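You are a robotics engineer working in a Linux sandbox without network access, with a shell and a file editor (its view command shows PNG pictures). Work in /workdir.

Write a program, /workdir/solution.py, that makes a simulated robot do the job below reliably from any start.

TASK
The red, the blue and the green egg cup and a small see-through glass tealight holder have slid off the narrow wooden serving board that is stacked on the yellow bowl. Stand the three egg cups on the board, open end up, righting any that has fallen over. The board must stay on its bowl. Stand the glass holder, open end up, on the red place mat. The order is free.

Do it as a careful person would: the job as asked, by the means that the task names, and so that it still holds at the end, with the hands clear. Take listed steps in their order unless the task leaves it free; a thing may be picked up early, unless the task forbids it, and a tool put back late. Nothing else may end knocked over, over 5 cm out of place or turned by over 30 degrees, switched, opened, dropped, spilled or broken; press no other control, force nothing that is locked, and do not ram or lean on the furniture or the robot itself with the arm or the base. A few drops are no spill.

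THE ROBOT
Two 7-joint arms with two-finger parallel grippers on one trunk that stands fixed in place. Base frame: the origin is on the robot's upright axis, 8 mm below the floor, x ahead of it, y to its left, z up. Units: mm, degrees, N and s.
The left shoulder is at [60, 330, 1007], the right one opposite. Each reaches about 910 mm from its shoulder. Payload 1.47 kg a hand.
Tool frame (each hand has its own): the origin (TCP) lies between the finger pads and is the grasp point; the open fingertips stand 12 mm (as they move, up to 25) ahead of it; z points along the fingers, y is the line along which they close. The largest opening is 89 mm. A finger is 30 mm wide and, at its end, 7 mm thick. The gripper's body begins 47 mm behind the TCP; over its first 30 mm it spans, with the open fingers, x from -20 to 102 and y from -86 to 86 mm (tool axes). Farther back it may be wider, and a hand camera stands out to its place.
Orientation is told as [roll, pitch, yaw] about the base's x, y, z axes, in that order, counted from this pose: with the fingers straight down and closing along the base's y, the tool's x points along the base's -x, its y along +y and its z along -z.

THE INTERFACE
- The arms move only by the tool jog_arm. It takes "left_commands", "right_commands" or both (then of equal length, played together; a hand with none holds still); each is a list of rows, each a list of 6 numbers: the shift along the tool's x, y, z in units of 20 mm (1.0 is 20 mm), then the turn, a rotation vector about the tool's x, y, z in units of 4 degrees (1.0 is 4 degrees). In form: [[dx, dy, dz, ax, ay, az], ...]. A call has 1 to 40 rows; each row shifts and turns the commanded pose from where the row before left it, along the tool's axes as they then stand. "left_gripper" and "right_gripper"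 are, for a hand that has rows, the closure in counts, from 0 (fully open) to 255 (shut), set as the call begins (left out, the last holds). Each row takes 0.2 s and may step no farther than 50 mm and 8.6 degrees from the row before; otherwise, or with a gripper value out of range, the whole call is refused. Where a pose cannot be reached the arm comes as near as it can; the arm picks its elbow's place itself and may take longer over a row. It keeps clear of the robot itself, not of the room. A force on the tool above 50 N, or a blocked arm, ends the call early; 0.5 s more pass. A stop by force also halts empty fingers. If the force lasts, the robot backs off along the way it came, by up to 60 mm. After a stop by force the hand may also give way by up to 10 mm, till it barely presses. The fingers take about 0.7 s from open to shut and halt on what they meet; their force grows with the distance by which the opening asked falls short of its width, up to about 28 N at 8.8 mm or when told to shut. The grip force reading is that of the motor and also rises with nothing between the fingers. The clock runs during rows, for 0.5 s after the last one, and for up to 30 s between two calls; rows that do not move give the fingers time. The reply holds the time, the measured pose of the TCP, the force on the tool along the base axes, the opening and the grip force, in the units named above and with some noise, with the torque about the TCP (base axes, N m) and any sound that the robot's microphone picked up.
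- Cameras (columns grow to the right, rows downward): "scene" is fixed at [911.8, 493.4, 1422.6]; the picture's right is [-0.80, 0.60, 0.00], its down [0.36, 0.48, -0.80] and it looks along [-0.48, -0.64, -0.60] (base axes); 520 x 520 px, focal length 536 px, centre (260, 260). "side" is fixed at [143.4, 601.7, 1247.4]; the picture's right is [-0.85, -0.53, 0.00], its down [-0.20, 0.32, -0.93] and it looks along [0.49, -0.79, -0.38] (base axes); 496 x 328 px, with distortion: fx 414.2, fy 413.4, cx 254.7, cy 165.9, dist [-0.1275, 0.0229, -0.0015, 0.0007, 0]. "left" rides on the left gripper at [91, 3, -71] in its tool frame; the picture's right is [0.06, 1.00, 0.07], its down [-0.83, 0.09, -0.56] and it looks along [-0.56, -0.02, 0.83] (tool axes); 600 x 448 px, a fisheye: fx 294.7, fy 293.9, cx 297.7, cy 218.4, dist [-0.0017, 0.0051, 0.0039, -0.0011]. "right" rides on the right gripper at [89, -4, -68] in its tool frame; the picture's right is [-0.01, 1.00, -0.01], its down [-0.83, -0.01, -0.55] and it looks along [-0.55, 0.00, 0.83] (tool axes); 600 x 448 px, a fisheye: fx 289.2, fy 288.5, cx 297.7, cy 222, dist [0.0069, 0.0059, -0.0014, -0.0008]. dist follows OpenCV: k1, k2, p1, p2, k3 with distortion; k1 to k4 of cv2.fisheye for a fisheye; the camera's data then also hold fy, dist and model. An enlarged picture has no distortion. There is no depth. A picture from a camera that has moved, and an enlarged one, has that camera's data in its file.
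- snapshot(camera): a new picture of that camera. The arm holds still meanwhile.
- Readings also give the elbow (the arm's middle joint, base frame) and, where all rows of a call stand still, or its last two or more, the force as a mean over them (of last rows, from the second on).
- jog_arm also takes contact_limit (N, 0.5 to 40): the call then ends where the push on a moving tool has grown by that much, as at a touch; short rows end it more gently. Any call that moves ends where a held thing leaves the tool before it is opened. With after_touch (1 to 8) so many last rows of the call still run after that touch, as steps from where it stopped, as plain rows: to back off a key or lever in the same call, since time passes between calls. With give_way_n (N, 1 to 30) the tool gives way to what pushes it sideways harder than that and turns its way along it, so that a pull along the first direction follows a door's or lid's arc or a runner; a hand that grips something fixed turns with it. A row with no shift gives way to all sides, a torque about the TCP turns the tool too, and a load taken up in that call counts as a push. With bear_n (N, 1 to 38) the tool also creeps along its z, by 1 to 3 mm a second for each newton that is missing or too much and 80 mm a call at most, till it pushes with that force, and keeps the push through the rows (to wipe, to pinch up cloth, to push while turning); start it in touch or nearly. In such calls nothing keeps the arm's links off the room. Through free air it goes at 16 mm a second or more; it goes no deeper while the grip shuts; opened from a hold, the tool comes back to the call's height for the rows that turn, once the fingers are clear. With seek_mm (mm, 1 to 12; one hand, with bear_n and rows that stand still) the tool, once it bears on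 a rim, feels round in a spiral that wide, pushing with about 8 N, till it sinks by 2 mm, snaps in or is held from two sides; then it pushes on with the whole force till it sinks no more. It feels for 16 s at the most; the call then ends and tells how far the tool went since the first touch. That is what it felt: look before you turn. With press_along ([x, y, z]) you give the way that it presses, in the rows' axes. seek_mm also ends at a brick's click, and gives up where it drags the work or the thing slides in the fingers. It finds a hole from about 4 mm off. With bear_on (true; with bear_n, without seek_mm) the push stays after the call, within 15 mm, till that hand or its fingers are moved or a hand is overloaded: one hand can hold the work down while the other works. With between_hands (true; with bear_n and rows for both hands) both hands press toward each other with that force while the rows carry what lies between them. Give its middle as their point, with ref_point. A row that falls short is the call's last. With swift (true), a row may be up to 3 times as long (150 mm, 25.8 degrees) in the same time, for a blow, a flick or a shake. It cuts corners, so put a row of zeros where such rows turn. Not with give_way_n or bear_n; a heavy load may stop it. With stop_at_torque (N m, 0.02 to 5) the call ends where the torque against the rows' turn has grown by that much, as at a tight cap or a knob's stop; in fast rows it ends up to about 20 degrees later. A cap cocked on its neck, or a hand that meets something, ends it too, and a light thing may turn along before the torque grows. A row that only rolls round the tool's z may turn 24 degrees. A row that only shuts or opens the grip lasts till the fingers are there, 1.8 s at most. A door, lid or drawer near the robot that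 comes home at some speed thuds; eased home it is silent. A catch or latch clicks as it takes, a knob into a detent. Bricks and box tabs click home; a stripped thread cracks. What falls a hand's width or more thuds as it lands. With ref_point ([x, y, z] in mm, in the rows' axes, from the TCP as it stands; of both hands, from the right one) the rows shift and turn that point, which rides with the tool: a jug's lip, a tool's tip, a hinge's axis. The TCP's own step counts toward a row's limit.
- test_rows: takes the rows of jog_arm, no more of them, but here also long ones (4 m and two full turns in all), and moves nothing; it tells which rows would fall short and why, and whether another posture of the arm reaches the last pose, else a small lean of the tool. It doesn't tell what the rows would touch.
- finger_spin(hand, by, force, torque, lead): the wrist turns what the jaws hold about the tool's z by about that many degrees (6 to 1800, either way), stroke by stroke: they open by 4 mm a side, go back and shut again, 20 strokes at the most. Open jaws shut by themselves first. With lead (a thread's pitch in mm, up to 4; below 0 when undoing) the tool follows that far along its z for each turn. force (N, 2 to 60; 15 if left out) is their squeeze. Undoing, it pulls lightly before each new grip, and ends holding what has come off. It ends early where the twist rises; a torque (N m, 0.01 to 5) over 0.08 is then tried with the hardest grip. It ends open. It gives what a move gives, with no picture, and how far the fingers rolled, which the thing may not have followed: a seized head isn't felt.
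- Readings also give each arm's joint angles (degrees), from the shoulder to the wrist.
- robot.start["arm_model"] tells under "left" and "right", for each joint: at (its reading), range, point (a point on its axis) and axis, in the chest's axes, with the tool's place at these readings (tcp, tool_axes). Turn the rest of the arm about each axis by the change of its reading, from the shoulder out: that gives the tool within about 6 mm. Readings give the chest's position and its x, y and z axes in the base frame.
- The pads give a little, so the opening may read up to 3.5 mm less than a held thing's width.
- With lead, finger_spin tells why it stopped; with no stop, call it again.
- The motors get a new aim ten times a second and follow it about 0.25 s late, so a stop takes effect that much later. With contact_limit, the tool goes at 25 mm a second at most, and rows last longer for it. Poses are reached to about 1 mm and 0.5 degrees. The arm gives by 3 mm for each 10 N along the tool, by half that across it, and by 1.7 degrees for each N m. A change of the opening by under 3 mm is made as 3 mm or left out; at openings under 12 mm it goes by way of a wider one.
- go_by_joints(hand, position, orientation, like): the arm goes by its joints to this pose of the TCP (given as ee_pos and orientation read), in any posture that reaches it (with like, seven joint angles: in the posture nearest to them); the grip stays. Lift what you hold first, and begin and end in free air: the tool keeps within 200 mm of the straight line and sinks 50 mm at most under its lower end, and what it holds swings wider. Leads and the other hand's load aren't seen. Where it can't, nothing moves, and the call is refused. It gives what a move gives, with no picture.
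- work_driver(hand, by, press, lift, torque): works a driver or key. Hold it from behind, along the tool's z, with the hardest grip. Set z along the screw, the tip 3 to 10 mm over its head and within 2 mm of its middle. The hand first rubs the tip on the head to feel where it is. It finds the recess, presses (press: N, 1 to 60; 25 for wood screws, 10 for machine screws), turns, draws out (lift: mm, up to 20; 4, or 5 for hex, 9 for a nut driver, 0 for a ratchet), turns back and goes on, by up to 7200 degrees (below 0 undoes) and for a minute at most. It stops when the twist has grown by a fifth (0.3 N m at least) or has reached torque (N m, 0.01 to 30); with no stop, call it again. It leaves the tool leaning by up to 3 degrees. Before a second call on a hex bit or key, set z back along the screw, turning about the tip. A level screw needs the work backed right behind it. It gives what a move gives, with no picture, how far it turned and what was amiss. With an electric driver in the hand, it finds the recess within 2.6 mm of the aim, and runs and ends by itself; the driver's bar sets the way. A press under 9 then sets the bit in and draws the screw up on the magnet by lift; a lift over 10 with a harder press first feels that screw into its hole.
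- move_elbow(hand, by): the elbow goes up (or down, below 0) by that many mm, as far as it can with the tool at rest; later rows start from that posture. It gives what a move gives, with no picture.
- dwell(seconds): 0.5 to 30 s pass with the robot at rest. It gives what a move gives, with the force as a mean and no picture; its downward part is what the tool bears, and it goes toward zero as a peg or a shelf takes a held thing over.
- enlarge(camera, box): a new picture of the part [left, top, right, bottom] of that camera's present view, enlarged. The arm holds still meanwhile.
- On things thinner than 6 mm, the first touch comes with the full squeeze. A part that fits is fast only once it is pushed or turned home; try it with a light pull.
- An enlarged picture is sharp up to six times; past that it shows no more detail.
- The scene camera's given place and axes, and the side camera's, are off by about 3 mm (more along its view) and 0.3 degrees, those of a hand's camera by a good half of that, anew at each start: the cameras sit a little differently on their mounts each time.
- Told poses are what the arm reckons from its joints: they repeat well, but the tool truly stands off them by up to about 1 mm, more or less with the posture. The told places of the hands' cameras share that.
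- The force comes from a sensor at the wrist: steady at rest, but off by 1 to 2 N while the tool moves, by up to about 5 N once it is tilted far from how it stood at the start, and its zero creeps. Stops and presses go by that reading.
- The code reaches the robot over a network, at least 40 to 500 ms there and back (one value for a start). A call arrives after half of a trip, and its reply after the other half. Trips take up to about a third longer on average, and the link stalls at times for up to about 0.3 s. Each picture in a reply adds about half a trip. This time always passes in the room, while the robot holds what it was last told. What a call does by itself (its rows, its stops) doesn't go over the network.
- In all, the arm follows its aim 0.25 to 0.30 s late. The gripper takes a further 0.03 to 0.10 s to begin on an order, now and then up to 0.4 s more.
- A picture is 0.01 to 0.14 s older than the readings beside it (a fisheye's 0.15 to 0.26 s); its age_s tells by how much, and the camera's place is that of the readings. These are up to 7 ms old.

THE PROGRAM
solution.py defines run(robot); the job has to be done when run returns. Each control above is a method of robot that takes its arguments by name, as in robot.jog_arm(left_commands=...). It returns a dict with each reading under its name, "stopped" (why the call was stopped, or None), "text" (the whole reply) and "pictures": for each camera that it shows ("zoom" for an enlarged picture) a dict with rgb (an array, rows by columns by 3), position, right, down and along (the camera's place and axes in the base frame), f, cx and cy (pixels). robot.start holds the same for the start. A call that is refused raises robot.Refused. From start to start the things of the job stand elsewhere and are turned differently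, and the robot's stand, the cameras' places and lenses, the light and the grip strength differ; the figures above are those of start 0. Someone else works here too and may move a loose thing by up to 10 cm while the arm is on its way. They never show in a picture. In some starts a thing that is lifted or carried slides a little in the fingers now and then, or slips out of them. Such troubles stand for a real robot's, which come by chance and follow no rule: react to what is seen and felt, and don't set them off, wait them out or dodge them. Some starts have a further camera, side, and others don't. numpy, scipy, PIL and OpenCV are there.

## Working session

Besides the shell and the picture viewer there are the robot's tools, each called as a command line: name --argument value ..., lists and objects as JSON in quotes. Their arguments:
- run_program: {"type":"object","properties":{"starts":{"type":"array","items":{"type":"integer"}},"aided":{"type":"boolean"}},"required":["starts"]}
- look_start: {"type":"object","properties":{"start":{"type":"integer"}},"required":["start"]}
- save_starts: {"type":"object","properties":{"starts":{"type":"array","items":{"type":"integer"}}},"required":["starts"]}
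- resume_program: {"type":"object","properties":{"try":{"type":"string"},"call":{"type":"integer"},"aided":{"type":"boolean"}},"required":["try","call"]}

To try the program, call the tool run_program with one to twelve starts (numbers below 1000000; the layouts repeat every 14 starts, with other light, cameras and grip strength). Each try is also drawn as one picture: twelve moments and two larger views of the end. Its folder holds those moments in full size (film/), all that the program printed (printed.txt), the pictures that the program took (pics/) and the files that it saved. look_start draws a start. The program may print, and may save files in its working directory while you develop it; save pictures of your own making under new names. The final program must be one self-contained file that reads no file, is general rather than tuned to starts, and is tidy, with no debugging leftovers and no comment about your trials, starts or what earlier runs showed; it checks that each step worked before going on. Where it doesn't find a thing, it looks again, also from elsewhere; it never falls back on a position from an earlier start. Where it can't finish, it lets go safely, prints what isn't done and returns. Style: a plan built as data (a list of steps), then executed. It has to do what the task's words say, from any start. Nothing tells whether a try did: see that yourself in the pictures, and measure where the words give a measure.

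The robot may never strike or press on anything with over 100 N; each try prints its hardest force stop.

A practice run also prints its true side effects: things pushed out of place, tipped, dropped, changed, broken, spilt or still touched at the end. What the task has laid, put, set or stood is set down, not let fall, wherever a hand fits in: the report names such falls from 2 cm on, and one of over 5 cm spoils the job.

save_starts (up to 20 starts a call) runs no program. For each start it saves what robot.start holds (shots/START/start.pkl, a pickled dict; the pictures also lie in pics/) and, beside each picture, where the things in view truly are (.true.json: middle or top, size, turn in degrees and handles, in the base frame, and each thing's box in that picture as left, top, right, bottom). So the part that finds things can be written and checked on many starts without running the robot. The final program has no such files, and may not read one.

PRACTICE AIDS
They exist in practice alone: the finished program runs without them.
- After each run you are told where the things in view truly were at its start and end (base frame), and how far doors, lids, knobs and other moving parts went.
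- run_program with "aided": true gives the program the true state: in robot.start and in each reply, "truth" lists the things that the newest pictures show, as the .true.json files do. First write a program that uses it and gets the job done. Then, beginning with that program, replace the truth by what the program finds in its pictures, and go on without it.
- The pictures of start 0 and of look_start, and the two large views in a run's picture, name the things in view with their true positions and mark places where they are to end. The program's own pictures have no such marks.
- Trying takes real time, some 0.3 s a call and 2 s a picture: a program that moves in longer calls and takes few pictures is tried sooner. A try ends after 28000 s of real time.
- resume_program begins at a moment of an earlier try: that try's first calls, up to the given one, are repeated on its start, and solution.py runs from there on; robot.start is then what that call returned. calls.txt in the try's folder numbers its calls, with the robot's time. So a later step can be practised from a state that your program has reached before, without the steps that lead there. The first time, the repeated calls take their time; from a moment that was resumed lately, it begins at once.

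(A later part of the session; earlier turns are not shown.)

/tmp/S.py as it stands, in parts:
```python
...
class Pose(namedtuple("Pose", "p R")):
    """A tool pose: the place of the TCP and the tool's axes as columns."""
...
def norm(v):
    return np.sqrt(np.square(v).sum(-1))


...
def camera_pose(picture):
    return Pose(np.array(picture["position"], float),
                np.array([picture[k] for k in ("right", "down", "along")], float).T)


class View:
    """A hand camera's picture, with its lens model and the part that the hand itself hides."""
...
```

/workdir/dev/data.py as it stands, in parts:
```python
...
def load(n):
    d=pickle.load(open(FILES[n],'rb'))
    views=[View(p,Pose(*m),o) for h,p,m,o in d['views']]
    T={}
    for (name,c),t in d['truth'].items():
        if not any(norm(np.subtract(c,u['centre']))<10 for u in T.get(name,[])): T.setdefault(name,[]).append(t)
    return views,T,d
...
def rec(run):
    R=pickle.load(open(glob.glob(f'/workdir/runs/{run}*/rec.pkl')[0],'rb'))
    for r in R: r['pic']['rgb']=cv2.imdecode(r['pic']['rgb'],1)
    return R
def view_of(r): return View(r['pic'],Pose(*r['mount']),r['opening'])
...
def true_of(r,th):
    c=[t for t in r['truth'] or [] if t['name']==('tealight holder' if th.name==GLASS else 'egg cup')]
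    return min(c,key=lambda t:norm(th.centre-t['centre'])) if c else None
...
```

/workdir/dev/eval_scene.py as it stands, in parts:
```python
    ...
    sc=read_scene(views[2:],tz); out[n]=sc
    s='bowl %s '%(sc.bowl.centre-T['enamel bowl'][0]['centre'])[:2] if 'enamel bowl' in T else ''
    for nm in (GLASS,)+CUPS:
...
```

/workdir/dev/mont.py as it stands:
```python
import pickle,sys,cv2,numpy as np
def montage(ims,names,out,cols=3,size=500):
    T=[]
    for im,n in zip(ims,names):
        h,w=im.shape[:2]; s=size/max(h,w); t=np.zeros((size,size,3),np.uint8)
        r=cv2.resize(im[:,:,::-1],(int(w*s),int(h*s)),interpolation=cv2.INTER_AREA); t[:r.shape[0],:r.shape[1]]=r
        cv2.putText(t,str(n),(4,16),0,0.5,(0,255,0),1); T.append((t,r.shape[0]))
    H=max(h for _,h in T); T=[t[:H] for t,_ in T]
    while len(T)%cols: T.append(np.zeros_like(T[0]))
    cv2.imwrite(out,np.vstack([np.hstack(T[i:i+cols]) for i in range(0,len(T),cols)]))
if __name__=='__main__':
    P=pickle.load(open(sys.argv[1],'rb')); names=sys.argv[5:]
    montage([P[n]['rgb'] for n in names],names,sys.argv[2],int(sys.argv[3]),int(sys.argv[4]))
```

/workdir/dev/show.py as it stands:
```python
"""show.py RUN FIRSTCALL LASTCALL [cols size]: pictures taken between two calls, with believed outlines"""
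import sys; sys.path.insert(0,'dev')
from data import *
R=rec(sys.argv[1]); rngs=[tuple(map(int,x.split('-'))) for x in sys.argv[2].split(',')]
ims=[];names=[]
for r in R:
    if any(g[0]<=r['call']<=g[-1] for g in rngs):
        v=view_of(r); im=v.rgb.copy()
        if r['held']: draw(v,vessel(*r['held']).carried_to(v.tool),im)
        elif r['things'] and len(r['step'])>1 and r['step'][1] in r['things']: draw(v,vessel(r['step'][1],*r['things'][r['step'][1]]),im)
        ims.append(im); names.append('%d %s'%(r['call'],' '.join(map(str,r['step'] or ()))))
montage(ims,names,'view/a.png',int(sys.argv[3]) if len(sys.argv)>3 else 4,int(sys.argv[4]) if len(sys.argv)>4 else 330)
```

```bash
cd /workdir && cat > /tmp/t421.py <<'EOF'
import sys; sys.path.insert(0,'/workdir/dev')
from data import *
R=rec('017_start421')
for r in R:
    if r['call']>=60 and r['call']<=115: print(r['call'],r['step'],view_of(r).tool.p,[ (t['centre'],t.get('tilt')) for t in r['truth'] if t['name']=='egg cup'])
EOF
python3 /tmp/t421.py; cat src/10_geometry.py; python3 dev/show.py 017_start421 66,82,87,100-108 3 400
```

```text
61 ('put', 'blue') [635.1  18.8 906.6] [([493.0, 187.0, 773.0], 0), ([635.0, 18.0, 891.0], 1), ([667.0, 271.0, 772.0], 88)]
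66 ('put', 'blue') [635.8  19.0 939.5] [([493.0, 187.0, 773.0], 0), ([636.0, 18.0, 860.0], 0), ([667.0, 271.0, 772.0], 88)]
69 ('inspect', 'green') [509.9 107.8 946.3] [([493.0, 187.0, 773.0], 0), ([636.0, 18.0, 860.0], 0), ([667.0, 271.0, 772.0], 88)]
72 ('inspect', 'green') [525.8 253.3 951.6] [([493.0, 187.0, 773.0], 0), ([636.0, 18.0, 860.0], 0), ([667.0, 271.0, 772.0], 88)]
75 ('pick', 'green') [482.2 186.9 852.7] [([493.0, 187.0, 773.0], 0), ([636.0, 18.0, 860.0], 0), ([667.0, 271.0, 772.0], 88)]
79 ('put', 'green') [493.3 188.4 819.2] [([493.0, 188.0, 803.0], 2), ([636.0, 18.0, 860.0], 0), ([667.0, 271.0, 772.0], 88)]
82 ('put', 'green') [620.1  71.7 910.5] [([619.0, 71.0, 894.0], 2), ([636.0, 18.0, 860.0], 0), ([667.0, 271.0, 772.0], 88)]
87 ('put', 'green') [613.7  80.3 939.8] [([617.0, 71.0, 860.0], 0), ([648.0, -10.0, 860.0], 0), ([667.0, 271.0, 772.0], 88)]
90 ('inspect', 'red') [646.4 196.6 947.8] [([617.0, 71.0, 860.0], 0), ([648.0, -10.0, 860.0], 0), ([667.0, 271.0, 772.0], 88)]
93 ('inspect', 'red') [684.2 358.2 942.7] [([617.0, 71.0, 860.0], 0), ([648.0, -10.0, 860.0], 0), ([667.0, 271.0, 772.0], 88)]
96 ('pick', 'red') [631.2 342.1 810.3] [([617.0, 71.0, 860.0], 0), ([648.0, -10.0, 860.0], 0), ([667.0, 271.0, 772.0], 88)]
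100 ('put', 'red') [659.4 289.6 813.6] [([617.0, 71.0, 860.0], 0), ([648.0, -10.0, 860.0], 0), ([669.0, 271.0, 803.0], 88)]
103 ('put', 'red') [608.2 115.3 913.6] [([617.0, 71.0, 860.0], 0), ([648.0, -10.0, 860.0], 0), ([605.0, 124.0, 892.0], 2)]
108 ('put', 'red') [614.4  93.0 941.8] [([617.0, 71.0, 860.0], 0), ([648.0, -10.0, 860.0], 0), ([604.0, 123.0, 860.0], 0)]
111 ('survey',) [ 449.7 -167.4 1088.3] [([617.0, 71.0, 860.0], 0), ([648.0, -10.0, 860.0], 0), ([604.0, 123.0, 860.0], 0)]
113 ('survey',) [ 685.0 -133.8 1089.0] [([617.0, 71.0, 860.0], 0), ([648.0, -10.0, 860.0], 0), ([604.0, 123.0, 860.0], 0)]
115 ('survey',) [ 692.0 -395.9 1098.9] [([617.0, 71.0, 860.0], 0), ([648.0, -10.0, 860.0], 0), ([604.0, 123.0, 860.0], 0)]
"""Stand three egg cups on the serving board and the glass holder on the place mat.

Lengths are in mm and angles in radians, in the robot's base frame, unless a name says otherwise.
"""
import itertools
import math
from collections import Counter, namedtuple
from dataclasses import dataclass, field, replace
from functools import cached_property, lru_cache

import cv2
import numpy as np
from scipy import ndimage, optimize
from scipy.spatial.transform import Rotation

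# ---------------------------------------------------------------- geometry

UP = np.array([0.0, 0.0, 1.0])
DEG = math.pi / 180
HANDS = ("left", "right")


class Pose(namedtuple("Pose", "p R")):
    """A tool pose: the place of the TCP and the tool's axes as columns."""

    def shifted(self, offset):
        return Pose(self.p + offset, self.R)

    def to_base(self, points):
        return points @ self.R.T + self.p

    def to_tool(self, points):
        return (points - self.p) @ self.R


def norm(v):
    return np.sqrt(np.square(v).sum(-1))


def unit(v):
    v = np.asarray(v, float)
    return v / (norm(v)[..., None] + 1e-12)


def wrap(angle):
    return (angle + math.pi) % (2 * math.pi) - math.pi


def level(heading):
    """The horizontal unit vector with this heading."""
    return np.array([math.cos(heading), math.sin(heading), 0.0])


def heading_of(v):
    return math.atan2(v[1], v[0])


def angle_between(a, b):
    return math.acos(np.clip(unit(a) @ unit(b), -1, 1))


def rotation(vector):
    return cv2.Rodrigues(np.asarray(vector, float))[0]


def swing(a, b):
    """The smallest rotation vector that turns direction a into b."""
    axis = np.cross(a, b)
    if norm(axis) < 1e-9:
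        axis = np.cross(a, np.roll(a, 1) + (0.3, 0.5, 0.0))
    return unit(axis) * angle_between(a, b)


def tool_axes(lean, heading):
    """Fingers down with the camera toward heading, then leant by a horizontal rotation vector."""
    return rotation(lean) @ rotation(UP * heading) @ np.diag([1.0, -1.0, -1.0])


def lean_and_heading(axes):
    lean = swing(-UP, axes[:, 2])
    return lean, heading_of(rotation(-lean) @ axes[:, 0])


def plane_grid(origin, first, second, rows, columns):
    """A 2-D array of places: origin + row * first + column * second."""
    return origin + rows[:, None, None] * first + columns[None, :, None] * second


def ramp(value, low, high):
    return np.clip((value - low) / (high - low), 0, 1)


def maximise(score, start, steps, effort=400):
    """Climb from start; returns the best parameters and their score."""
    start, steps = np.asarray(start, float), np.asarray(steps, float)
    simplex = np.vstack([np.zeros(len(start)), np.eye(len(start))])
    best = optimize.minimize(lambda u: -score(start + u * steps), simplex[0], method="Nelder-Mead",
                             options={"initial_simplex": simplex, "xatol": 0.02, "fatol": 1e-4, "maxfev": effort})
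    return start + best.x * steps, -best.fun


def circle(radius, height=0.0, count=24):
    t = np.arange(count) * 2 * math.pi / count
    return np.stack([radius * np.cos(t), radius * np.sin(t), np.full(count, height)], 1)


# ---------------------------------------------------------------- the hand's shape

FULL_OPENING = 88.8
PAD_HALF_WIDTH = 15.0
PAD_LENGTH = 39.0
TOOL_LENGTH = 247.0
WRIST_OFFSET = 76.0
WRIST_REACH = 632.0
MAX_SPIN = 140 * DEG


def fingertip(opening):
    """How far the fingertips stand ahead of the TCP; they swing forward as they close."""
    return math.sqrt(55.0 ** 2 - (opening / 2 - 9) ** 2) - 30


def block(xs, ys, zs):
    return np.array(list(itertools.product(xs, ys, zs)), float)


def prism(outline, half_width):
    """Corners, ordered like block's, of a four-sided outline in the tool's x-z plane."""
    a, b, c, d = outline
    return np.array([(x, y, z) for pair in ((a, b), (d, c))
                     for y in (-half_width, half_width) for x, z in pair], float)


def hand_parts(opening):
    """The hand as six-faced convex parts in the tool frame: (fingers, body)."""
    half, tip = opening / 2, fingertip(opening)
    finger = [block((-PAD_HALF_WIDTH, PAD_HALF_WIDTH), (half, half + 7.5), (tip - PAD_LENGTH, tip)),
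              block((-8, 8), (half + 7, half + 13), (tip - PAD_LENGTH, tip - 8))]
    links = [block((-15, 15), (half + 1, half + 18), (tip - 62, tip - PAD_LENGTH)),
             block((-7, 7), (half + 15, half + 33), (tip - 70, tip - 50)),
             block((-7, 7), (half + 25, max(half + 42, 53)), (-88, tip - 62))]
    body = [prism(((-21, -47), (-37, -150), (38, -150), (30, -47)), 52),
            block((-56, -32), (-17, 17), (-119, -82)),
            prism(((73, -77), (87, -101), (113, -86), (99, -63)), 17),
            prism(((33, -117), (38, -127), (84, -97), (78, -88)), 7),
            block((-39, 39), (-42, 48), (-290, -150))]
    mirror = np.array([1, -1, 1])
    return (finger + [part * mirror for part in finger],
            links + [part * mirror for part in links] + body)


def surface_points(corners, spacing):
    c = corners.reshape(2, 2, 2, 3)
    ticks = [np.linspace(0, 1, int(norm(edge - c[0, 0, 0]) / spacing) + 2)
             for edge in (c[1, 0, 0], c[0, 1, 0], c[0, 0, 1])]
    t = np.array(list(itertools.product(*ticks)))
    t = t[((t == 0) | (t == 1)).any(1)]
    w = np.stack([1 - t, t], 2)
    return np.einsum("ni,nj,nk,ijkd->nd", w[:, 0], w[:, 1], w[:, 2], c)


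@lru_cache(maxsize=None)
def hand_points(opening):
    """Points on the hand's surface at a whole-millimetre opening: (fingers, body)."""
    fingers, body = hand_parts(opening)
    return (np.vstack([surface_points(part, 7) for part in fingers]),
            np.vstack([surface_points(part, 12 if part[:, 2].max() > -140 else 25) for part in body]))
```

View /workdir/view/a.png

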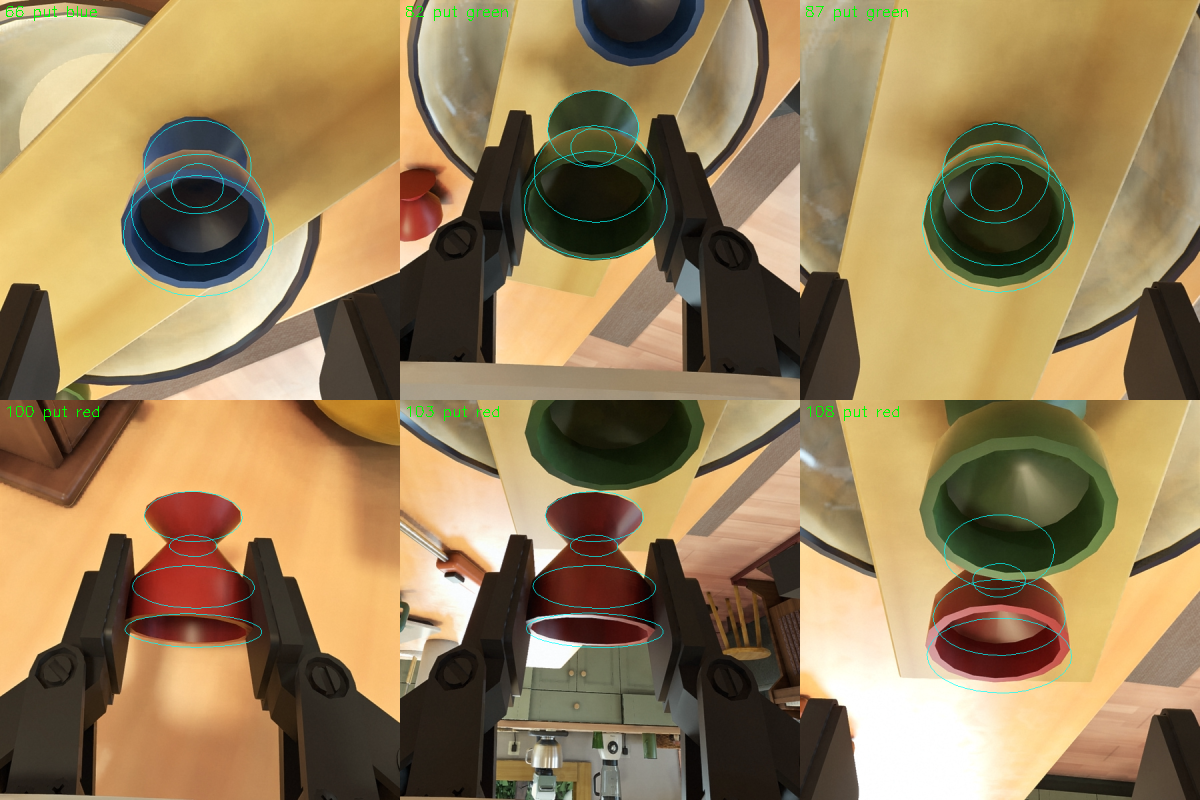

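```bash
cd /workdir && cat src/20_view.py src/40_find.py
```

```text
# ---------------------------------------------------------------- pictures

LENS_HALF_ANGLE = 58 * DEG


def camera_pose(picture):
    return Pose(np.array(picture["position"], float),
                np.array([picture[k] for k in ("right", "down", "along")], float).T)


class View:
    """A hand camera's picture, with its lens model and the part that the hand itself hides."""

    def __init__(self, picture, mount, opening):
        self.rgb = np.ascontiguousarray(picture["rgb"])
        self.position, self.axes = camera_pose(picture)
        self.tool = Pose(self.position - self.axes @ mount.R.T @ mount.p, self.axes @ mount.R.T)
        self.focal = np.array([picture["f"], picture.get("fy", picture["f"])], float)
        self.centre = np.array([picture["cx"], picture["cy"]], float) - 0.5
        self.fisheye = np.array(picture["dist"]) if picture.get("model") == "fisheye" else None
        self.shape = self.rgb.shape[:2]
        fingers, body = hand_parts(opening)
        outlines = [self.tool.to_base(surface_points(part, 12)) for part in fingers + body[:7]]
        rim = 2 * int(self.focal[0] * 0.025) + 1
        self.clear = 1 - cv2.dilate(self.cover(outlines), np.ones((rim, rim), np.uint8))
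        self.clear[self.rays(self.pixels) @ self.axes[:, 2] < math.cos(LENS_HALF_ANGLE)] = 0

    @property
    def pixels(self):
        return np.dstack(np.meshgrid(np.arange(self.shape[1]), np.arange(self.shape[0])))

    @cached_property
    def logs(self):
        return np.log(cv2.GaussianBlur(self.rgb.astype(np.float32), (0, 0), 0.7) + 8)

    @cached_property
    def dark_lines(self):
        """How much darker than its two sides each pixel of a thin line is."""
        size = 35 if self.fisheye is None else 7
        disc = cv2.getStructuringElement(cv2.MORPH_ELLIPSE, (size, size))
        depth = cv2.morphologyEx(self.logs[..., :2].mean(2), cv2.MORPH_BLACKHAT, disc)
        return cv2.GaussianBlur(np.tanh(depth / 0.6), (0, 0), (size - 4) / 5)

    def _stretch(self, angle):
        return 1 + sum(k * angle ** (2 * i + 2) for i, k in enumerate(self.fisheye))

    def project(self, points):
        q = (points - self.position) @ self.axes
        if self.fisheye is None:
            scale = 1 / np.maximum(q[..., 2], 1.0)
        else:
            r = np.hypot(q[..., 0], q[..., 1]) + 1e-9
            angle = np.minimum(np.arctan2(r, q[..., 2]), 1.6)
            scale = angle * self._stretch(angle) / r
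        return q[..., :2] * scale[..., None] * self.focal + self.centre

    def rays(self, pixels):
        q = (np.asarray(pixels, float) - self.centre) / self.focal
        r = norm(q)[..., None] + 1e-9
        if self.fisheye is None:
            angle = np.arctan(r)
        else:
            angle = r
            for _ in range(4):
                angle = r / self._stretch(angle)
        return np.concatenate([q / r * np.sin(angle), np.cos(angle)], -1) @ self.axes.T

    def on_plane(self, pixels, height):
        rays = self.rays(pixels)
        return self.position + rays * (height - self.position[2]) / np.minimum(rays[..., 2:], -1e-3)

    def cover(self, bodies):
        """A mask of what these convex bodies, each given by points, cover in the picture."""
        mask = np.zeros(self.shape, np.uint8)
        for points in bodies:
            pixels = np.clip(self.project(points), -8000, 8000) * 16
            cv2.fillConvexPoly(mask, cv2.convexHull(pixels.round().astype(np.int32)), 1, shift=4)
        return mask

    def sample(self, image, points):
        """An image of this view read at a 2-D array of places, and where they are in sight."""
        pixels = self.project(points).astype(np.float32)
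        seen = cv2.remap(self.clear, pixels, None, cv2.INTER_NEAREST) > 0
        return cv2.remap(image, pixels, None, cv2.INTER_LINEAR, borderMode=cv2.BORDER_REPLICATE), seen


# ---------------------------------------------------------------- finding things

def mean_over(views, images, points, least=2.0):
    """The mean of the views' images at these places; places seen by few views count for less."""
    total, count = 0.0, 0.0
    for view, image in zip(views, images):
        values, seen = view.sample(image, points)
        total, count = total + values * seen, count + seen
    return (total / np.maximum(count, least)).astype(np.float32)


def edge_field(views, grid, least=4):
    """The edges that the views agree on in a plane, as vectors at twice their normal's angle in the grid."""
    total, count = 0.0, 0.0
    for view in views:
        image, seen = view.sample(view.logs, grid)
        gx, gy = cv2.Sobel(image, -1, 0, 1) / 4, cv2.Sobel(image, -1, 1, 0) / 4
        edges = cv2.blur(np.dstack([(gx * gx - gy * gy).sum(2), 2 * (gx * gy).sum(2)]), (3, 3))
        total, count = total + edges * (seen / (norm(edges) + 0.01))[..., None], count + seen
    return (total / np.maximum(count, least)[..., None]).astype(np.float32)


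def find_rings(views, radius, heights, count):
    """The middles of the clearest level rings of about this radius."""
    cell = 3.0
    span = np.arange(-int(radius / cell) - 4, int(radius / cell) + 5) * cell
    x, y = np.meshgrid(span, span, indexing="ij")
    line = np.exp(-((np.hypot(x, y) - radius) / (2 + radius / 25)) ** 2)
    kernels = [line / line.sum() * wave(2 * np.arctan2(y, x)) for wave in (np.cos, np.sin)]
    grids, matches = np.array([work_grid(height, cell) for height in heights]), []
    for grid in grids:
        edges = edge_field(views, grid)
        edges *= norm(edges)[..., None]
        matches.append(sum(cv2.filter2D(edges[..., i], -1, kernels[i]) for i in (0, 1)))
    return peaks(np.array(matches), grids, count, radius)


def peaks(scores, places, count, apart):
    """The places of the highest scores that lie this far apart on the table."""
    found = []
    for _ in range(count):
        best = np.unravel_index(scores.argmax(), scores.shape)
        if scores[best] <= 0:
            break
        found.append((places[best], scores[best]))
        scores = np.where(norm((places - places[best])[..., :2]) > apart, scores, 0)
    return found


def edge_strength(views, points, normals):
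    """The mean contrast across edges through these points (rows of the arrays are edges)."""
    total, count = 0.0, 1e-6
    for view in views:
        inner, seen = view.sample(view.logs, points - 1.5 * normals)
        outer, _ = view.sample(view.logs, points + 1.5 * normals)
        step = norm(cv2.blur(inner - outer, (3, 1)))
        total, count = total + (np.sqrt(step + 0.01) * seen).sum(), count + seen.sum()
    return total / count


def find_board(views, rim):
    """The board over the bowl's rim, from the edges that agree between the views at that height."""
    cell, half = 1.5, 160
    span = np.arange(-half, half + 1) * cell
    grid = plane_grid(rim + 4 * UP, level(0), level(90 * DEG), span, span)
    tensor = edge_field(views, grid)

    def edges_along(heading):
        along, across = level(heading)[:2], level(heading + 90 * DEG)[:2]
        at = (plane_grid(0, along, across, span, span) / cell + half).astype(np.float32)
        turned = cv2.remap(tensor, at[..., 1], at[..., 0], cv2.INTER_LINEAR)
        return -turned @ level(2 * heading)[:2]

    def best_pair(profile, shortest, longest, off_centre):
        gap, middle = span[None] - span[:, None], (span[None] + span[:, None]) / 2
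        root = np.sqrt(np.maximum(profile, 0))
        score = (root[None] + root[:, None]) * (gap > shortest) * (gap < longest) * (abs(middle) < off_centre)
        return score.max(), middle.flat[score.argmax()], gap.flat[score.argmax()]

    (_, side, width), heading = max((best_pair(edges_along(h)[abs(span) < 130].mean(0), 80, 110, 45), h)
                                    for h in np.arange(0, 180, 1) * DEG)
    ends = -edges_along(heading)[:, abs(span - side) < width / 2 - 4].mean(1)
    _, shift, length = best_pair(ends, 3.0 * width, 3.45 * width, 65)
    centre = rim + shift * level(heading) + side * level(heading + 90 * DEG) + 4 * UP

    def outline_strength(q):
        along, across, t = level(q[3]), level(q[3] + 90 * DEG), np.linspace(-0.46, 0.46, 40)[:, None]
        normals = np.array([across, -across, along, -along])[:, None]
        lines = np.array([t * q[4] * along] * 2 + [t * q[5] * across] * 2)
        return edge_strength(views, q[:3] + lines + normals * q[[5, 5, 4, 4], None, None] / 2, normals)

    q, strength = maximise(outline_strength, [*centre, heading, length, width], [1, 1, 2, 0.01, 2, 2])
    return Board(q[:3] + 1.5 * UP, *q[3:]) if strength > 0.3 else None


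def fit_bowl(views, rim):
    """The bowl, from the outer edge of its rim."""
    normals = circle(1.0, count=120)[None]
    q, _ = maximise(lambda q: edge_strength(views, np.append(q[:2], rim[2]) + q[2] * normals, normals),
                    [*rim[:2], 88.0], [3, 3, 2])
    return np.append(q[:2], rim[2])
```

```bash
cd /workdir && cat src/42_table.py src/44_cups.py
```

```text
def redness(logs):
    return logs[..., 0] - logs[..., 1]


def table_colour(view, bowl, table):
    """The table's commonest colour in this view, as logarithms."""
    grid = work_grid(table, 12.0)
    colours, seen = view.sample(view.logs, grid)
    colours = colours[seen & (grid[..., 0] > bowl[0] - 70)]
    colours = colours[colours[:, 1] >= np.median(colours[:, 1])]
    mode = np.median(colours, 0)
    for _ in range(5):
        mode = np.average(colours, 0, np.exp(-(norm(colours - mode) / 0.2) ** 2))
    return mode


def largest(mask):
    labels, count = ndimage.label(mask)
    return labels == 1 + np.bincount(labels.ravel(), minlength=2)[1:].argmax() if count else mask


def depth_inside(mask):
    return ndimage.distance_transform_edt(np.pad(mask, 1))[1:-1, 1:-1] * MAP_CELL


def find_mat(views, colours, table):
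    """A map of how far inside the red mat each place lies."""
    reddish = [np.float32((redness(view.logs) > max(0.27, redness(colour) + 0.07))
                          & (view.logs[..., 1] < colour[1] - 0.08)) for view, colour in zip(views, colours)]
    mask = mean_over(views, reddish, work_grid(table)) > 0.55
    mask = ndimage.binary_opening(ndimage.binary_fill_holes(mask), iterations=5)
    return depth_inside(largest(mask))


def find_table_top(views, bowl, table):
    """A map of how far behind the table's near edge each place lies."""
    grid = work_grid(table, 3.0)
    edges, best = edge_field(views, grid), (0.0, 0.0, 0.0)
    for heading in np.arange(-25, 25, 0.5) * DEG:
        depth = (bowl - grid) @ level(heading)
        front = (depth > 60) & (depth < 330)
        votes = np.bincount((depth[front] / 3).round().astype(int), edges[front] @ level(2 * heading)[:2])
        best = max(best, (votes.max(), 3.0 * votes.argmax(), heading))
    return (work_grid(table) - bowl) @ level(best[2]) + best[1]


def backgrounds(views, colours, table, mat, top):
    """For each view, the pixels that show nothing but table, mat or floor."""
    shade = mean_over(views, [v.logs[..., 1] - c[1] for v, c in zip(views, colours)], work_grid(table))
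    darkest = np.clip(0.72 * np.percentile(shade[mat > 0], 12), -0.9, -0.4)
    for view, colour in zip(views, colours):
        red, green, blue = np.moveaxis(view.logs - colour, 2, 0)
        ground = view.on_plane(view.pixels, table)
        inside = read_map(top, ground)
        floor, warmth = (inside < 0) & (view.clear > 0), red - blue
        plain = (green > darkest) & (red - green > -0.25)
        plain &= cv2.morphologyEx(green, cv2.MORPH_GRADIENT, np.ones((3, 3))) < 0.2
        if floor.any():
            plain[floor] = warmth[floor] < np.median(warmth[floor]) + 0.15
        plain |= (read_map(ndimage.grey_dilation(mat, 3), ground) > 0) | (abs(inside) < 9)
        yield cv2.morphologyEx(np.uint8(plain), cv2.MORPH_OPEN, np.ones((9, 9), np.uint8))


def map_clutter(views, plains, table, board, top):
    """A map of how tall things stand: the air is empty where views see the background through it."""
    air = np.stack([work_grid(table + height) for height in np.arange(3, 250, MAP_CELL)], 2)
    flat = air.reshape(air.shape[0], -1, 3)
    empty, looks = 0, 0
    for view, plain in zip(views, plains):
        kind, seen = view.sample(np.where(view.cover([board.corners]), 2, plain).astype(np.uint8), flat)
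        seen &= (kind < 2) | (flat[..., 2] > board.top[2])
        empty, looks = empty + (seen & (kind > 0)), looks + seen
    solid = ((empty < 2) & (empty < 0.21 * looks) & (looks >= 2)).reshape(air.shape[:3])
    footing = ndimage.binary_dilation(solid[..., 3:7].all(2), iterations=4) | (top < 20)
    solid &= footing[..., None] | (air[..., 2] < table + 45)
    solid &= (top >= 20)[..., None] | (air[..., 2] < table + CHAIR_BACK)
    layer, heights = solid[..., 0], np.zeros(air.shape[:2])
    for k in range(solid.shape[2]):
        layer = ndimage.binary_dilation(layer) & solid[..., k:k + 3].any(2)
        heights[layer & solid[..., k]] = (k + 1) * MAP_CELL
    return ndimage.grey_opening(heights, 2)


def cup_colours(logs, background, vividness=0.7):
    """How surely each pixel shows each cup's glaze, from 0 to 1. vividness is the red cup's lead in redness."""
    red, green, blue = np.moveaxis(logs, -1, 0)
    warmth = redness(background)
    return {"red": ramp(red - green - warmth, 0.4 * vividness, 0.8 * vividness),
            "blue": ramp(blue - red, 0.1, 0.35) * ramp(blue - green, 0, 0.12) * ramp(background[0] - red, 0.15, 0.4),
            "green": (ramp(green - red + warmth, 0.08, 0.2) * ramp(green - blue, 0.15, 0.35)
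                      * ramp(background[0] - red, 0.25, 0.5))}


class Patch:
    """The part of a view round one thing, seen square on, with its edges."""

    def __init__(self, view, thing, cell, hidden=None):
        self.eye, self.range = view.position, norm(thing.centre - view.position)
        self.axes = rotation(swing(view.axes[:, 2], thing.centre - view.position)) @ view.axes
        self.cell, self.half = cell, int((thing.radius + 32) / cell)
        span = np.arange(-self.half, self.half + 1) * cell
        grid = plane_grid(thing.centre, self.axes[:, 1], self.axes[:, 0], span, span)
        self.logs, self.seen = view.sample(view.logs, grid)
        if hidden is not None:
            covered = hidden(cv2.resize(grid, (30, 30)), self.eye, thing.name)
            self.seen &= cv2.resize(np.float32(covered), self.seen.shape) < 0.3
        self.openness = self.seen[norm(grid - thing.centre) < thing.radius + 6].mean()
        self.edges = edge_field([view], grid, 1) * self.seen[..., None]

    def project(self, points):
        q = (points - self.eye) @ self.axes
        return np.float32(q[..., :2] / np.maximum(q[..., 2:], 1) * self.range / self.cell + self.half)

    def edge_support(self, thing):
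        """How much of the thing's contour and of the rings that face the camera lies on edges of the picture."""
        rings = thing.rings(24)
        pixels = self.project(rings)
        height = (self.eye - thing.centre) @ thing.axis
        front, behind = (cv2.convexHull(part.reshape(-1, 2))[:, 0] for part in (pixels[1:], pixels[:2]))
        if height < thing.outline[1, 1]:
            front, behind = behind, front
        cover = self.inside(front)
        total = self.along(front) + self.along(behind, 1 - cover)
        if abs(height) > thing.half_height:
            total += self.along(pixels[-1 if height > 0 else 0], cv2.erode(cover, None, iterations=2))
        if height > thing.half_height:
            crease, lip = self.project(rings[-2:] - WALL * unit(rings[-1] - rings[-1].mean(0)))
            steepness = ramp((height - thing.half_height) / self.range, 0.15, 0.45)
            total += steepness * (self.along(lip) + 0.7 * self.along(crease, self.inside(lip)))
        return total * self.cell / 300

    def inside(self, loop):
        return cv2.fillConvexPoly(np.zeros(self.seen.shape, np.uint8), np.int32(loop.round()), 1)

    def along(self, loop, shown=None):
        """The length in cells over which a closed line follows edges, where it is shown."""
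        sides = np.roll(loop, -1, 0) - loop
        points = loop[:, None] + sides[:, None] * np.float32([[0.12], [0.38], [0.62], [0.88]])
        edges = cv2.remap(self.edges, points, None, cv2.INTER_LINEAR)
        if shown is not None:
            edges *= cv2.remap(shown, points, None, cv2.INTER_NEAREST)[..., None]
        x, y = sides.T
        wanted = np.stack([x * x - y * y, -2 * x * y], 1) / (norm(sides)[:, None] + 1e-6)
        return float((np.maximum((edges * wanted[:, None]).sum(2), 0) * norm(edges)).mean(1).sum())


class CupPatch(Patch):
    """A patch round a cup, whose colours speak for (+1) or against (-1) the cup being there."""

    def __init__(self, view, cup, cell, hidden=None):
        super().__init__(view, cup, cell, hidden)
        logs, seen = self.logs, self.seen
        shown = logs[seen] if seen.any() else logs[0]
        background = np.median(shown[shown[:, 1] >= np.median(shown[:, 1])], 0)
        vividness = np.percentile(redness(logs - background) * seen, 96)
        colours = cup_colours(logs, background, np.clip(vividness, 0.55, 0.85))
        murky = (ramp(np.median(shown[:, 0]) - logs[..., 0], 0.3, 0.6)
                 * ramp(np.median(redness(shown)) - redness(logs), -0.03, 0.05))
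        doubt = np.max([murky, *colours.values()], 0)
        self.own = colours[cup.name] * seen
        disc = cv2.getStructuringElement(cv2.MORPH_ELLIPSE, (int(6 / cell) | 1,) * 2)
        filled = ndimage.binary_fill_holes(cv2.morphologyEx(self.own, cv2.MORPH_CLOSE, disc) > 0.5)
        self.evidence = np.float32(np.maximum(self.own - (1 - self.own) * (1 - 0.85 * doubt), 1.5 * filled - 1) * seen)

    def silhouette(self, rings):
        pixels = (16 * self.project(rings)).round().astype(np.int32)
        mask = np.zeros(self.evidence.shape, np.uint8)
        for part in (pixels[:2], pixels[1:]):
            cv2.fillConvexPoly(mask, cv2.convexHull(part.reshape(-1, 2)), 255, cv2.LINE_AA, 4)
        return cv2.erode(mask, None).astype(np.float32) / 255

    def support(self, rings):
        return float(self.silhouette(rings).ravel() @ self.evidence.ravel()) * self.cell ** 2 / 1500


def clearest(patches):
    return sorted(patches, key=lambda patch: patch.range / (patch.openness + 0.01))[:4]


def outlined(patches, thing):
    """The thing's edge support for each patch that shows it."""
    return sum(patch.edge_support(thing) for patch in patches) / max(sum(patch.openness for patch in patches), 0.5)


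def support(patches, cup, by_edges=False):
    rings = cup.rings()
    return sum(patch.support(rings) + (patch.edge_support(cup) if by_edges else 0.0) for patch in patches)


def likeness(patches, cup):
    """How well the cup's outline matches the colour in the patches: 1 at best, near 0 for other things."""
    inside = outside = area = 0.0
    for patch in patches:
        mask = patch.silhouette(cup.rings())
        around = cv2.dilate(mask, np.ones((int(20 / patch.cell) | 1,) * 2, np.uint8)) - mask
        inside += (mask * (patch.evidence > 0.1)).sum() * patch.cell ** 2
        outside += (around * patch.own).sum() * patch.cell ** 2
        area += (mask * patch.seen).sum() * patch.cell ** 2
    return (inside - outside) / max(area, 700)


def refine_cup(patches, cup, floor, resize=False, by_edges=False, effort=250):
    """Shift and turn the cup until its outline fits best; it keeps touching the floor's height, if any."""
    def varied(q):
        trial = replace(cup, centre=cup.centre + q[:3], axis=unit(cup.axis + cup.axes[:, :2] @ q[3:5]))
        if resize:
            trial = replace(trial, outline=CUP_OUTLINE * np.clip(q[5], 0.94, 1.06))
        return trial

    def score(q):
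        trial = varied(q)
        gap = 0.0 if floor is None else trial.rings()[..., 2].min() - floor
        return support(patches, trial, by_edges) - 0.004 * len(patches) * math.hypot(gap, 1)

    steps = np.array([3, 3, 3, 0.25, 0.25] + [0.03] * resize) / (1 + by_edges)
    q, best = maximise(score, [0.0] * 5 + [cup.radius / CUP_OUTLINE[-1, 0]] * resize, steps, effort)
    return varied(q), best


def fit_cup(patches, cup, floor, by_edges=False):
    """The pose and size of a cup near its given place, whichever way up it is."""
    axes = [UP, -UP] + [unit(level(h) + UP * rise) for rise, step in ((0, 45), (1.1, 90), (-1.1, 120))
                        for h in np.arange(0, 360, step) * DEG]
    trials = [refine_cup(patches, replace(cup, axis=axis), floor, effort=70) for axis in axes]
    shortlist = trials[:2] + sorted(trials[2:], key=lambda t: -t[1])[:3]
    trials = [refine_cup(patches, trial, floor) for trial, _ in shortlist]
    if by_edges:
        starts = [cup] + [trial for trial, _ in trials] + [replace(t, axis=a) for (t, _), a in zip(trials, axes[:2])]
        trials = [refine_cup(patches, settled(start, floor), floor, by_edges=True, effort=150) for start in starts]
    return refine_cup(patches, max(trials, key=lambda t: t[1])[0], floor, True, by_edges, 400)[0]


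def lying_axis(thing, heading):
    """The axis of a thing that lies on its side, on its rim and its widest part near the foot."""
    rise, run = thing.outline[-1] - thing.outline[thing.outline[:2, 0].argmax()]
    return unit(level(heading) + UP * rise / run)


def settled(thing, floor):
    """The thing in the resting pose that it is nearly in."""
    if floor is None:
        return thing
    for axis in (UP, -UP, lying_axis(thing, heading_of(thing.axis))):
        if angle_between(axis, thing.axis) < 11 * DEG:
            return replace(thing, axis=axis).resting_on(floor)
    return thing.resting_on(floor)


def fit_cup_at(views, scene, name, place):
    """The cup that best explains what the views show near this place, and how well it does, from 0 to 1."""
    cup = Vessel(name, place, UP, CUP_OUTLINE)
    for _ in range(2):
        floor = scene.floor_under(cup)
        cup = cup if floor is None else cup.resting_on(floor)
        patches = clearest(CupPatch(view, cup, 1.3, scene.hidden if floor else None) for view in views)
        cup, moved = fit_cup(patches, cup, floor), cup.centre
        if norm(cup.centre - moved) < 10:
            break
    match = likeness(patches, cup) * ramp(outlined(patches, cup), 0.1, 0.35)
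    return settled(replace(cup, outline=CUP_OUTLINE), floor), match


def find_cup(views, colours, scene, name):
    """The cup of this colour on the table, on the board or in the bowl, or None."""
    cell = 4.0
    glaze = [np.float32(cup_colours(v.logs, c)[name]) for v, c in zip(views, colours)]
    grids = np.array([work_grid(scene.table + height, cell) for height in (22, 50, 80, 108)])
    scores = []
    for grid in grids:
        tint = mean_over(views, glaze, grid, 3) ** 2
        blob = cv2.GaussianBlur(tint, (0, 0), 11 / cell) - 1.6 * cv2.GaussianBlur(tint, (0, 0), 30 / cell)
        possible = (read_map(scene.top, grid) > 0) & (read_map(scene.clutter, grid) < 110)
        if scores:
            possible = (scene.board.margin(grid) > 0) | (scene.bowl.distance(grid) < 0)
        scores.append(blob * possible)
    best, found = 0.38, None
    for centre, _ in peaks(np.array(scores), grids, 5, 45):
        cup, match = fit_cup_at(views, scene, name, centre)
        if match > best and norm(cup.centre - centre) < 40:
            best, found = match, cup
        if best > 0.55:
            break
    return found


def rim_darkness(views, glass):
    """How dark the top of the glass's wall is in the views, all the way round."""
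    ring = circle(glass.radius - 3.3, glass.half_height - 1, 72) @ glass.axes.T
    return float(mean_over(views, [v.dark_lines for v in views], glass.centre + ring[None], min(2, len(views))).mean())


def mirrored(patch, glass):
    """How well the dark in a patch suits the way the glass faces: seen from its foot, its wall mirrors black."""
    within = patch.inside(cv2.convexHull(patch.project(glass.rings()).reshape(-1, 2))[:, 0]) * patch.seen
    if not within.any():
        return 0.0
    light = patch.logs[..., 0]
    dark = np.average(light < np.median(light[patch.seen]) - 0.75, weights=within)
    expected = np.interp(unit(patch.eye - glass.centre) @ glass.axis, (-0.35, 0.0, 0.5, 0.8), (1, -1, -1, 0))
    return (ramp(dark, 0.03, 0.11) - 0.5) * expected * patch.openness


def fit_glass(views, scene, glass, any_way_up):
    """The glass near its given place, by its contour and its dark rim, and how well it matches the views."""
    patches = clearest(Patch(view, glass, 1.3, scene.hidden) for view in views)
    floor = scene.floor_under(glass) or scene.table

    def score(trial):
        return outlined(patches, trial) + rim_darkness(views, trial)

    def varied(start, q):
        return replace(start, centre=start.centre + np.append(q[:2], 0.0), axis=rotation(q[2] * UP) @ start.axis)

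    def refined(start):
        return varied(start, maximise(lambda q: score(varied(start, q)), np.zeros(3), [1.5, 1.5, 0.08], 120)[0])

    axes = (UP, *circle(1.0)[:12]) if any_way_up else (glass.axis,)
    poses, shifts = [replace(glass, axis=axis).resting_on(floor) for axis in axes], block(*[range(-15, 16, 3)] * 2, [0])
    fits = sorted((max((varied(pose, shift) for shift in shifts), key=score) for pose in poses), key=score)[-3:]
    fits = [refined(replace(fit, axis=way * fit.axis)) for fit in fits for way in (1, -1)[:1 + any_way_up]]
    best = max(fits, key=lambda fit: score(fit) + 0.8 * np.mean([mirrored(patch, fit) for patch in patches]))
    return best, score(best)


def glass_rims(views, colours, scene):
    """Places with a level dark ring through which the table or the mat shows, the clearest first."""
    light = [np.float32(v.logs[..., 1] > c[1] - 0.6) for v, c in zip(views, colours)]
    scored = []
    for rim, roundness in find_rings(views, 31, [scene.table + 57], 6):
        glass = Vessel(GLASS, rim, UP, GLASS_OUTLINE).resting_on(scene.table)
        darkness = max(rim_darkness(views, replace(glass, centre=glass.centre + shift))
                       for shift in block(*[range(-5, 6)] * 2, [0]))
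        clear = mean_over(views, light, rim + circle(16.0)[None]).mean()
        scored.append((roundness * darkness * (1.0 if read_map(scene.mat, rim) > 0 else ramp(clear, 0.1, 0.5)), glass))
    return [glass.centre for score, glass in sorted(scored, key=lambda entry: -entry[0]) if score > 0.035]


def glints(views, scene):
    """Places near the bowl or the mat that are as full of edges as a glass on its side."""
    cell = 4.0
    grid = work_grid(scene.table + 32, cell)
    busy = [ramp(cv2.morphologyEx(v.logs, cv2.MORPH_GRADIENT, np.ones((5, 5))).max(2), 0.12, 0.3) for v in views]
    solids = np.min([solid.distance(grid) for solid in scene.solids(GLASS)], 0)
    agreed = mean_over(views, busy, grid, 3) ** 2 * (solids > 12)
    blob = cv2.GaussianBlur(agreed, (0, 0), 27 / cell) - 1.1 * cv2.GaussianBlur(agreed, (0, 0), 60 / cell)
    near = read_map(ndimage.grey_dilation(scene.mat, 35), grid) > 0
    near |= (scene.board.margin(grid) > -130) & (read_map(ndimage.uniform_filter(scene.clutter, 15), grid) < 70)
    return [place for place, _ in peaks(blob * near * (read_map(scene.top, grid) > 0), grid, 3, 50)]


def find_glass(views, colours, scene):
    """The glass, whichever way up it is, or None."""
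    for place in glass_rims(views, colours, scene) + glints(views, scene):
        if read_map(scene.top, place) > 0 and scene.bowl.distance(place) > 20:
            glass, match = fit_glass(views, scene, Vessel(GLASS, place, UP, GLASS_OUTLINE), True)
            if match > 0.6:
                return glass
    return None


def refit_load(scene, view, held):
    """A cup between the pads, in the tool's frame, after it may have slid and turned on them."""
    patch = CupPatch(view, held.carried_to(view.tool), 0.7, scene.hidden)

    def slid(q):
        return replace(held, centre=held.centre + q[:3], axis=rotation(q[3:]) @ held.axis)

    def score(q):
        cup, change = slid(q).carried_to(view.tool), norm(q * (1, 2, 1, 25, 25, 25))
        return 0.6 * patch.support(cup.rings()) + patch.edge_support(cup) - 0.005 * math.hypot(change, 2)

    shifts = np.arange(-18, 19, 3.0)
    starts = [np.array([x, 0, z, 0, turn * DEG, 0]) for x in shifts for z in shifts for turn in range(-24, 25, 8)]
    fits = [maximise(score, start, [1.5] * 3 + [0.08] * 3, 200)
            for start in [np.zeros(6)] + sorted(starts, key=score)[-5:]]
    q = max(fits, key=lambda fit: fit[1])[0]
    if likeness([patch], slid(q).carried_to(view.tool)) < 0.3:
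        return held
    return slid(q * (1, 0, 1, 0, abs(q[4]) > 5 * DEG, 0))


def refit(scene, thing, views, any_way_up):
    """The thing as these close views show it near its given place, or None if one of them does not."""
    if thing.name == GLASS:
        glass, _ = fit_glass(views, scene, thing, any_way_up)
        singles = [fit_glass([view], scene, glass, False) for view in views[-2:]]
        return glass if all(match > 0.7 and norm(fit.centre - glass.centre) < 9 for fit, match in singles) else None
    floor = scene.floor_under(thing)
    patches = [CupPatch(view, thing, 0.8, scene.hidden if floor else None) for view in views]
    if any_way_up:
        cup = fit_cup(patches, thing, floor, by_edges=True)
    else:
        shifted = (replace(thing, centre=thing.centre + shift) for shift in block(*[range(-14, 15, 2)] * 2, [0]))
        cup = max(shifted, key=lambda trial: support(patches, trial, by_edges=True))
        cup, _ = refine_cup(patches, cup, floor, by_edges=True)
    agreed = all(likeness([patch], cup) > 0.3 for patch in patches if patch.openness > 0.6)
    return settled(cup, floor) if agreed and likeness(patches, cup) > 0.4 else None


def read_scene(views, table=None):
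    """The scene in these views, or None if they lack the bowl, its board or the mat. table is its felt height."""
    rings = find_rings(views, 86, np.arange(760, 930, 10) if table is None else [table + BOWL_HEIGHT], 1)
    board = find_board(views, rings[0][0]) if rings and rings[0][1] > 0.25 else None
    if board is None:
        return None
    if table is None:
        table = board.top[2] - BOARD_THICKNESS - BOWL_HEIGHT
    board = replace(board, top=np.append(board.top[:2], table + BOWL_HEIGHT + BOARD_THICKNESS))
    rim = fit_bowl(views, np.append(rings[0][0][:2], table + BOWL_HEIGHT - 2))
    colours = [table_colour(view, rim, table) for view in views]
    mat, top = find_mat(views, colours, table), find_table_top(views, rim, table)
    if not mat.any():
        return None
    clutter = map_clutter(views, backgrounds(views, colours, table, mat, top), table, board, top)
    scene = Scene(table, board, Vessel("bowl", rim, UP, BOWL_OUTLINE).resting_on(table), mat, top, clutter)
    for name in (*CUPS, GLASS):
        thing = find_glass(views, colours, scene) if name == GLASS else find_cup(views, colours, scene, name)
        if thing is not None:
            scene.things[name] = thing
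    grid = work_grid(table)
    known = scene.board.margin(grid) > -25
    for thing in (scene.bowl, *scene.things.values()):
        known |= norm((grid - thing.centre)[..., :2]) < thing.radius + 26
    clutter = ndimage.grey_opening(np.where(known, 0, clutter), 2)
    # Thin handles and rails on tall things hardly show, so those get room to spare.
    scene.clutter = np.maximum(clutter, ndimage.grey_dilation(np.where(clutter > 85, 1.25 * clutter, 0), 3))
    return scene
```

```bash
cd /workdir && cat > dev/moves.py <<'EOF'
"""every change of place of a thing that was not the one in the hand"""
import sys; sys.path.insert(0,'/workdir/dev')
from data import *
for d in sorted(glob.glob('/workdir/runs/%s*/rec.pkl'%(sys.argv[1] if sys.argv[1:] else ''))):
    run=d.split('/')[-2]
    if run[:3] in('015','016') or run=='017_start423': continue
    R=pickle.load(open(d,'rb')); known={}; last=None; skip=0
    for r in R:
        if not r['truth']: continue
        tool=View.__new__(View); p=r['pic']; cam=camera_pose(p); m=Pose(*r['mount']); tcp=cam.p-cam.R@m.R.T@m.p
        now={}
        for t in r['truth']:
            if 'centre' in t: now.setdefault(t['name'],[]).append(t)
        for name,ts in now.items():
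            K=known.setdefault(name,[])
            cap=3 if name=='egg cup' else 1 if name in('tealight holder','serving board','enamel bowl','place mat') else max(len(ts),len(K))
            new=[t for t in ts if not any(norm(np.subtract(t['centre'],k['centre']))<4 for k in K)]
            for t in new:
                gone=[k for k in K if not any(norm(np.subtract(u['centre'],k['centre']))<4 for u in ts)]
                if len(K)<cap or not gone: K.append(t); continue
                k=min(gone,key=lambda k:(not k.get('held'),norm(np.subtract(t['centre'],k['centre'])))); K.remove(k); K.append(t)
                t['held']=r['step'][0]=='put' and (norm(tcp-t['centre'])<45 or name=='tealight holder')
                if not t['held'] and not (k.get('held') and name=='egg cup'): print(run,'#%d-%d'%(last['call'],r['call']),r['step'],name,k['centre'],k.get('tilt'),'->',t['centre'],t.get('tilt'),'%.0f'%norm(np.subtract(t['centre'],k['centre'])))
                if k.get('held') and not t['held']: pass
        last=r
EOF
python3 dev/moves.py
```

```text
007_start5 #84-89 ('survey',) egg cup [528.0, 133.0, 775.0] 0 -> [507.0, 82.0, 775.0] 0 55
007_start5 #179-181 ('survey',) egg cup [466.0, 487.0, 1064.0] 27 -> [-147.0, 617.0, 27.0] 88 1212
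008_start3 #101-104 ('pick', 'green') egg cup [733.0, 221.0, 773.0] 0 -> [677.0, 141.0, 773.0] 0 98
008_start6 #55-59 ('put', 'red') egg cup [687.0, 428.0, 762.0] 0 -> [693.0, 422.0, 762.0] 0 8
009_start0 #101-109 ('survey',) egg cup [724.0, 39.0, 777.0] 88 -> [724.0, 33.0, 777.0] 88 6
009_start0 #133-141 ('survey',) egg cup [724.0, 33.0, 777.0] 88 -> [790.0, 7.0, 777.0] 88 71
009_start11 #52-55 ('pick', 'green') egg cup [541.0, 294.0, 779.0] 0 -> [634.0, 282.0, 779.0] 0 94
010_start14 #105-108 ('put', 'red') long match [949.0, 324.0, 764.0] 0 -> [989.0, 339.0, 764.0] 0 43
010_start14 #151-153 ('survey',) long match [989.0, 339.0, 764.0] 0 -> [949.0, 324.0, 764.0] 0 43
013_start63 #52-55 ('pick', 'green') egg cup [697.0, 137.0, 774.0] 0 -> [658.0, 218.0, 774.0] 0 90
017_start421 #82-87 ('put', 'green') egg cup [636.0, 18.0, 860.0] 0 -> [648.0, -10.0, 860.0] 0 30
017_start426 #54-61 ('survey',) egg cup [687.0, 428.0, 762.0] 0 -> [694.0, 430.0, 762.0] 0 7
017_start426 #54-61 ('survey',) egg cup [656.0, 408.0, 769.0] 37 -> [674.0, 390.0, 762.0] 0 26
```

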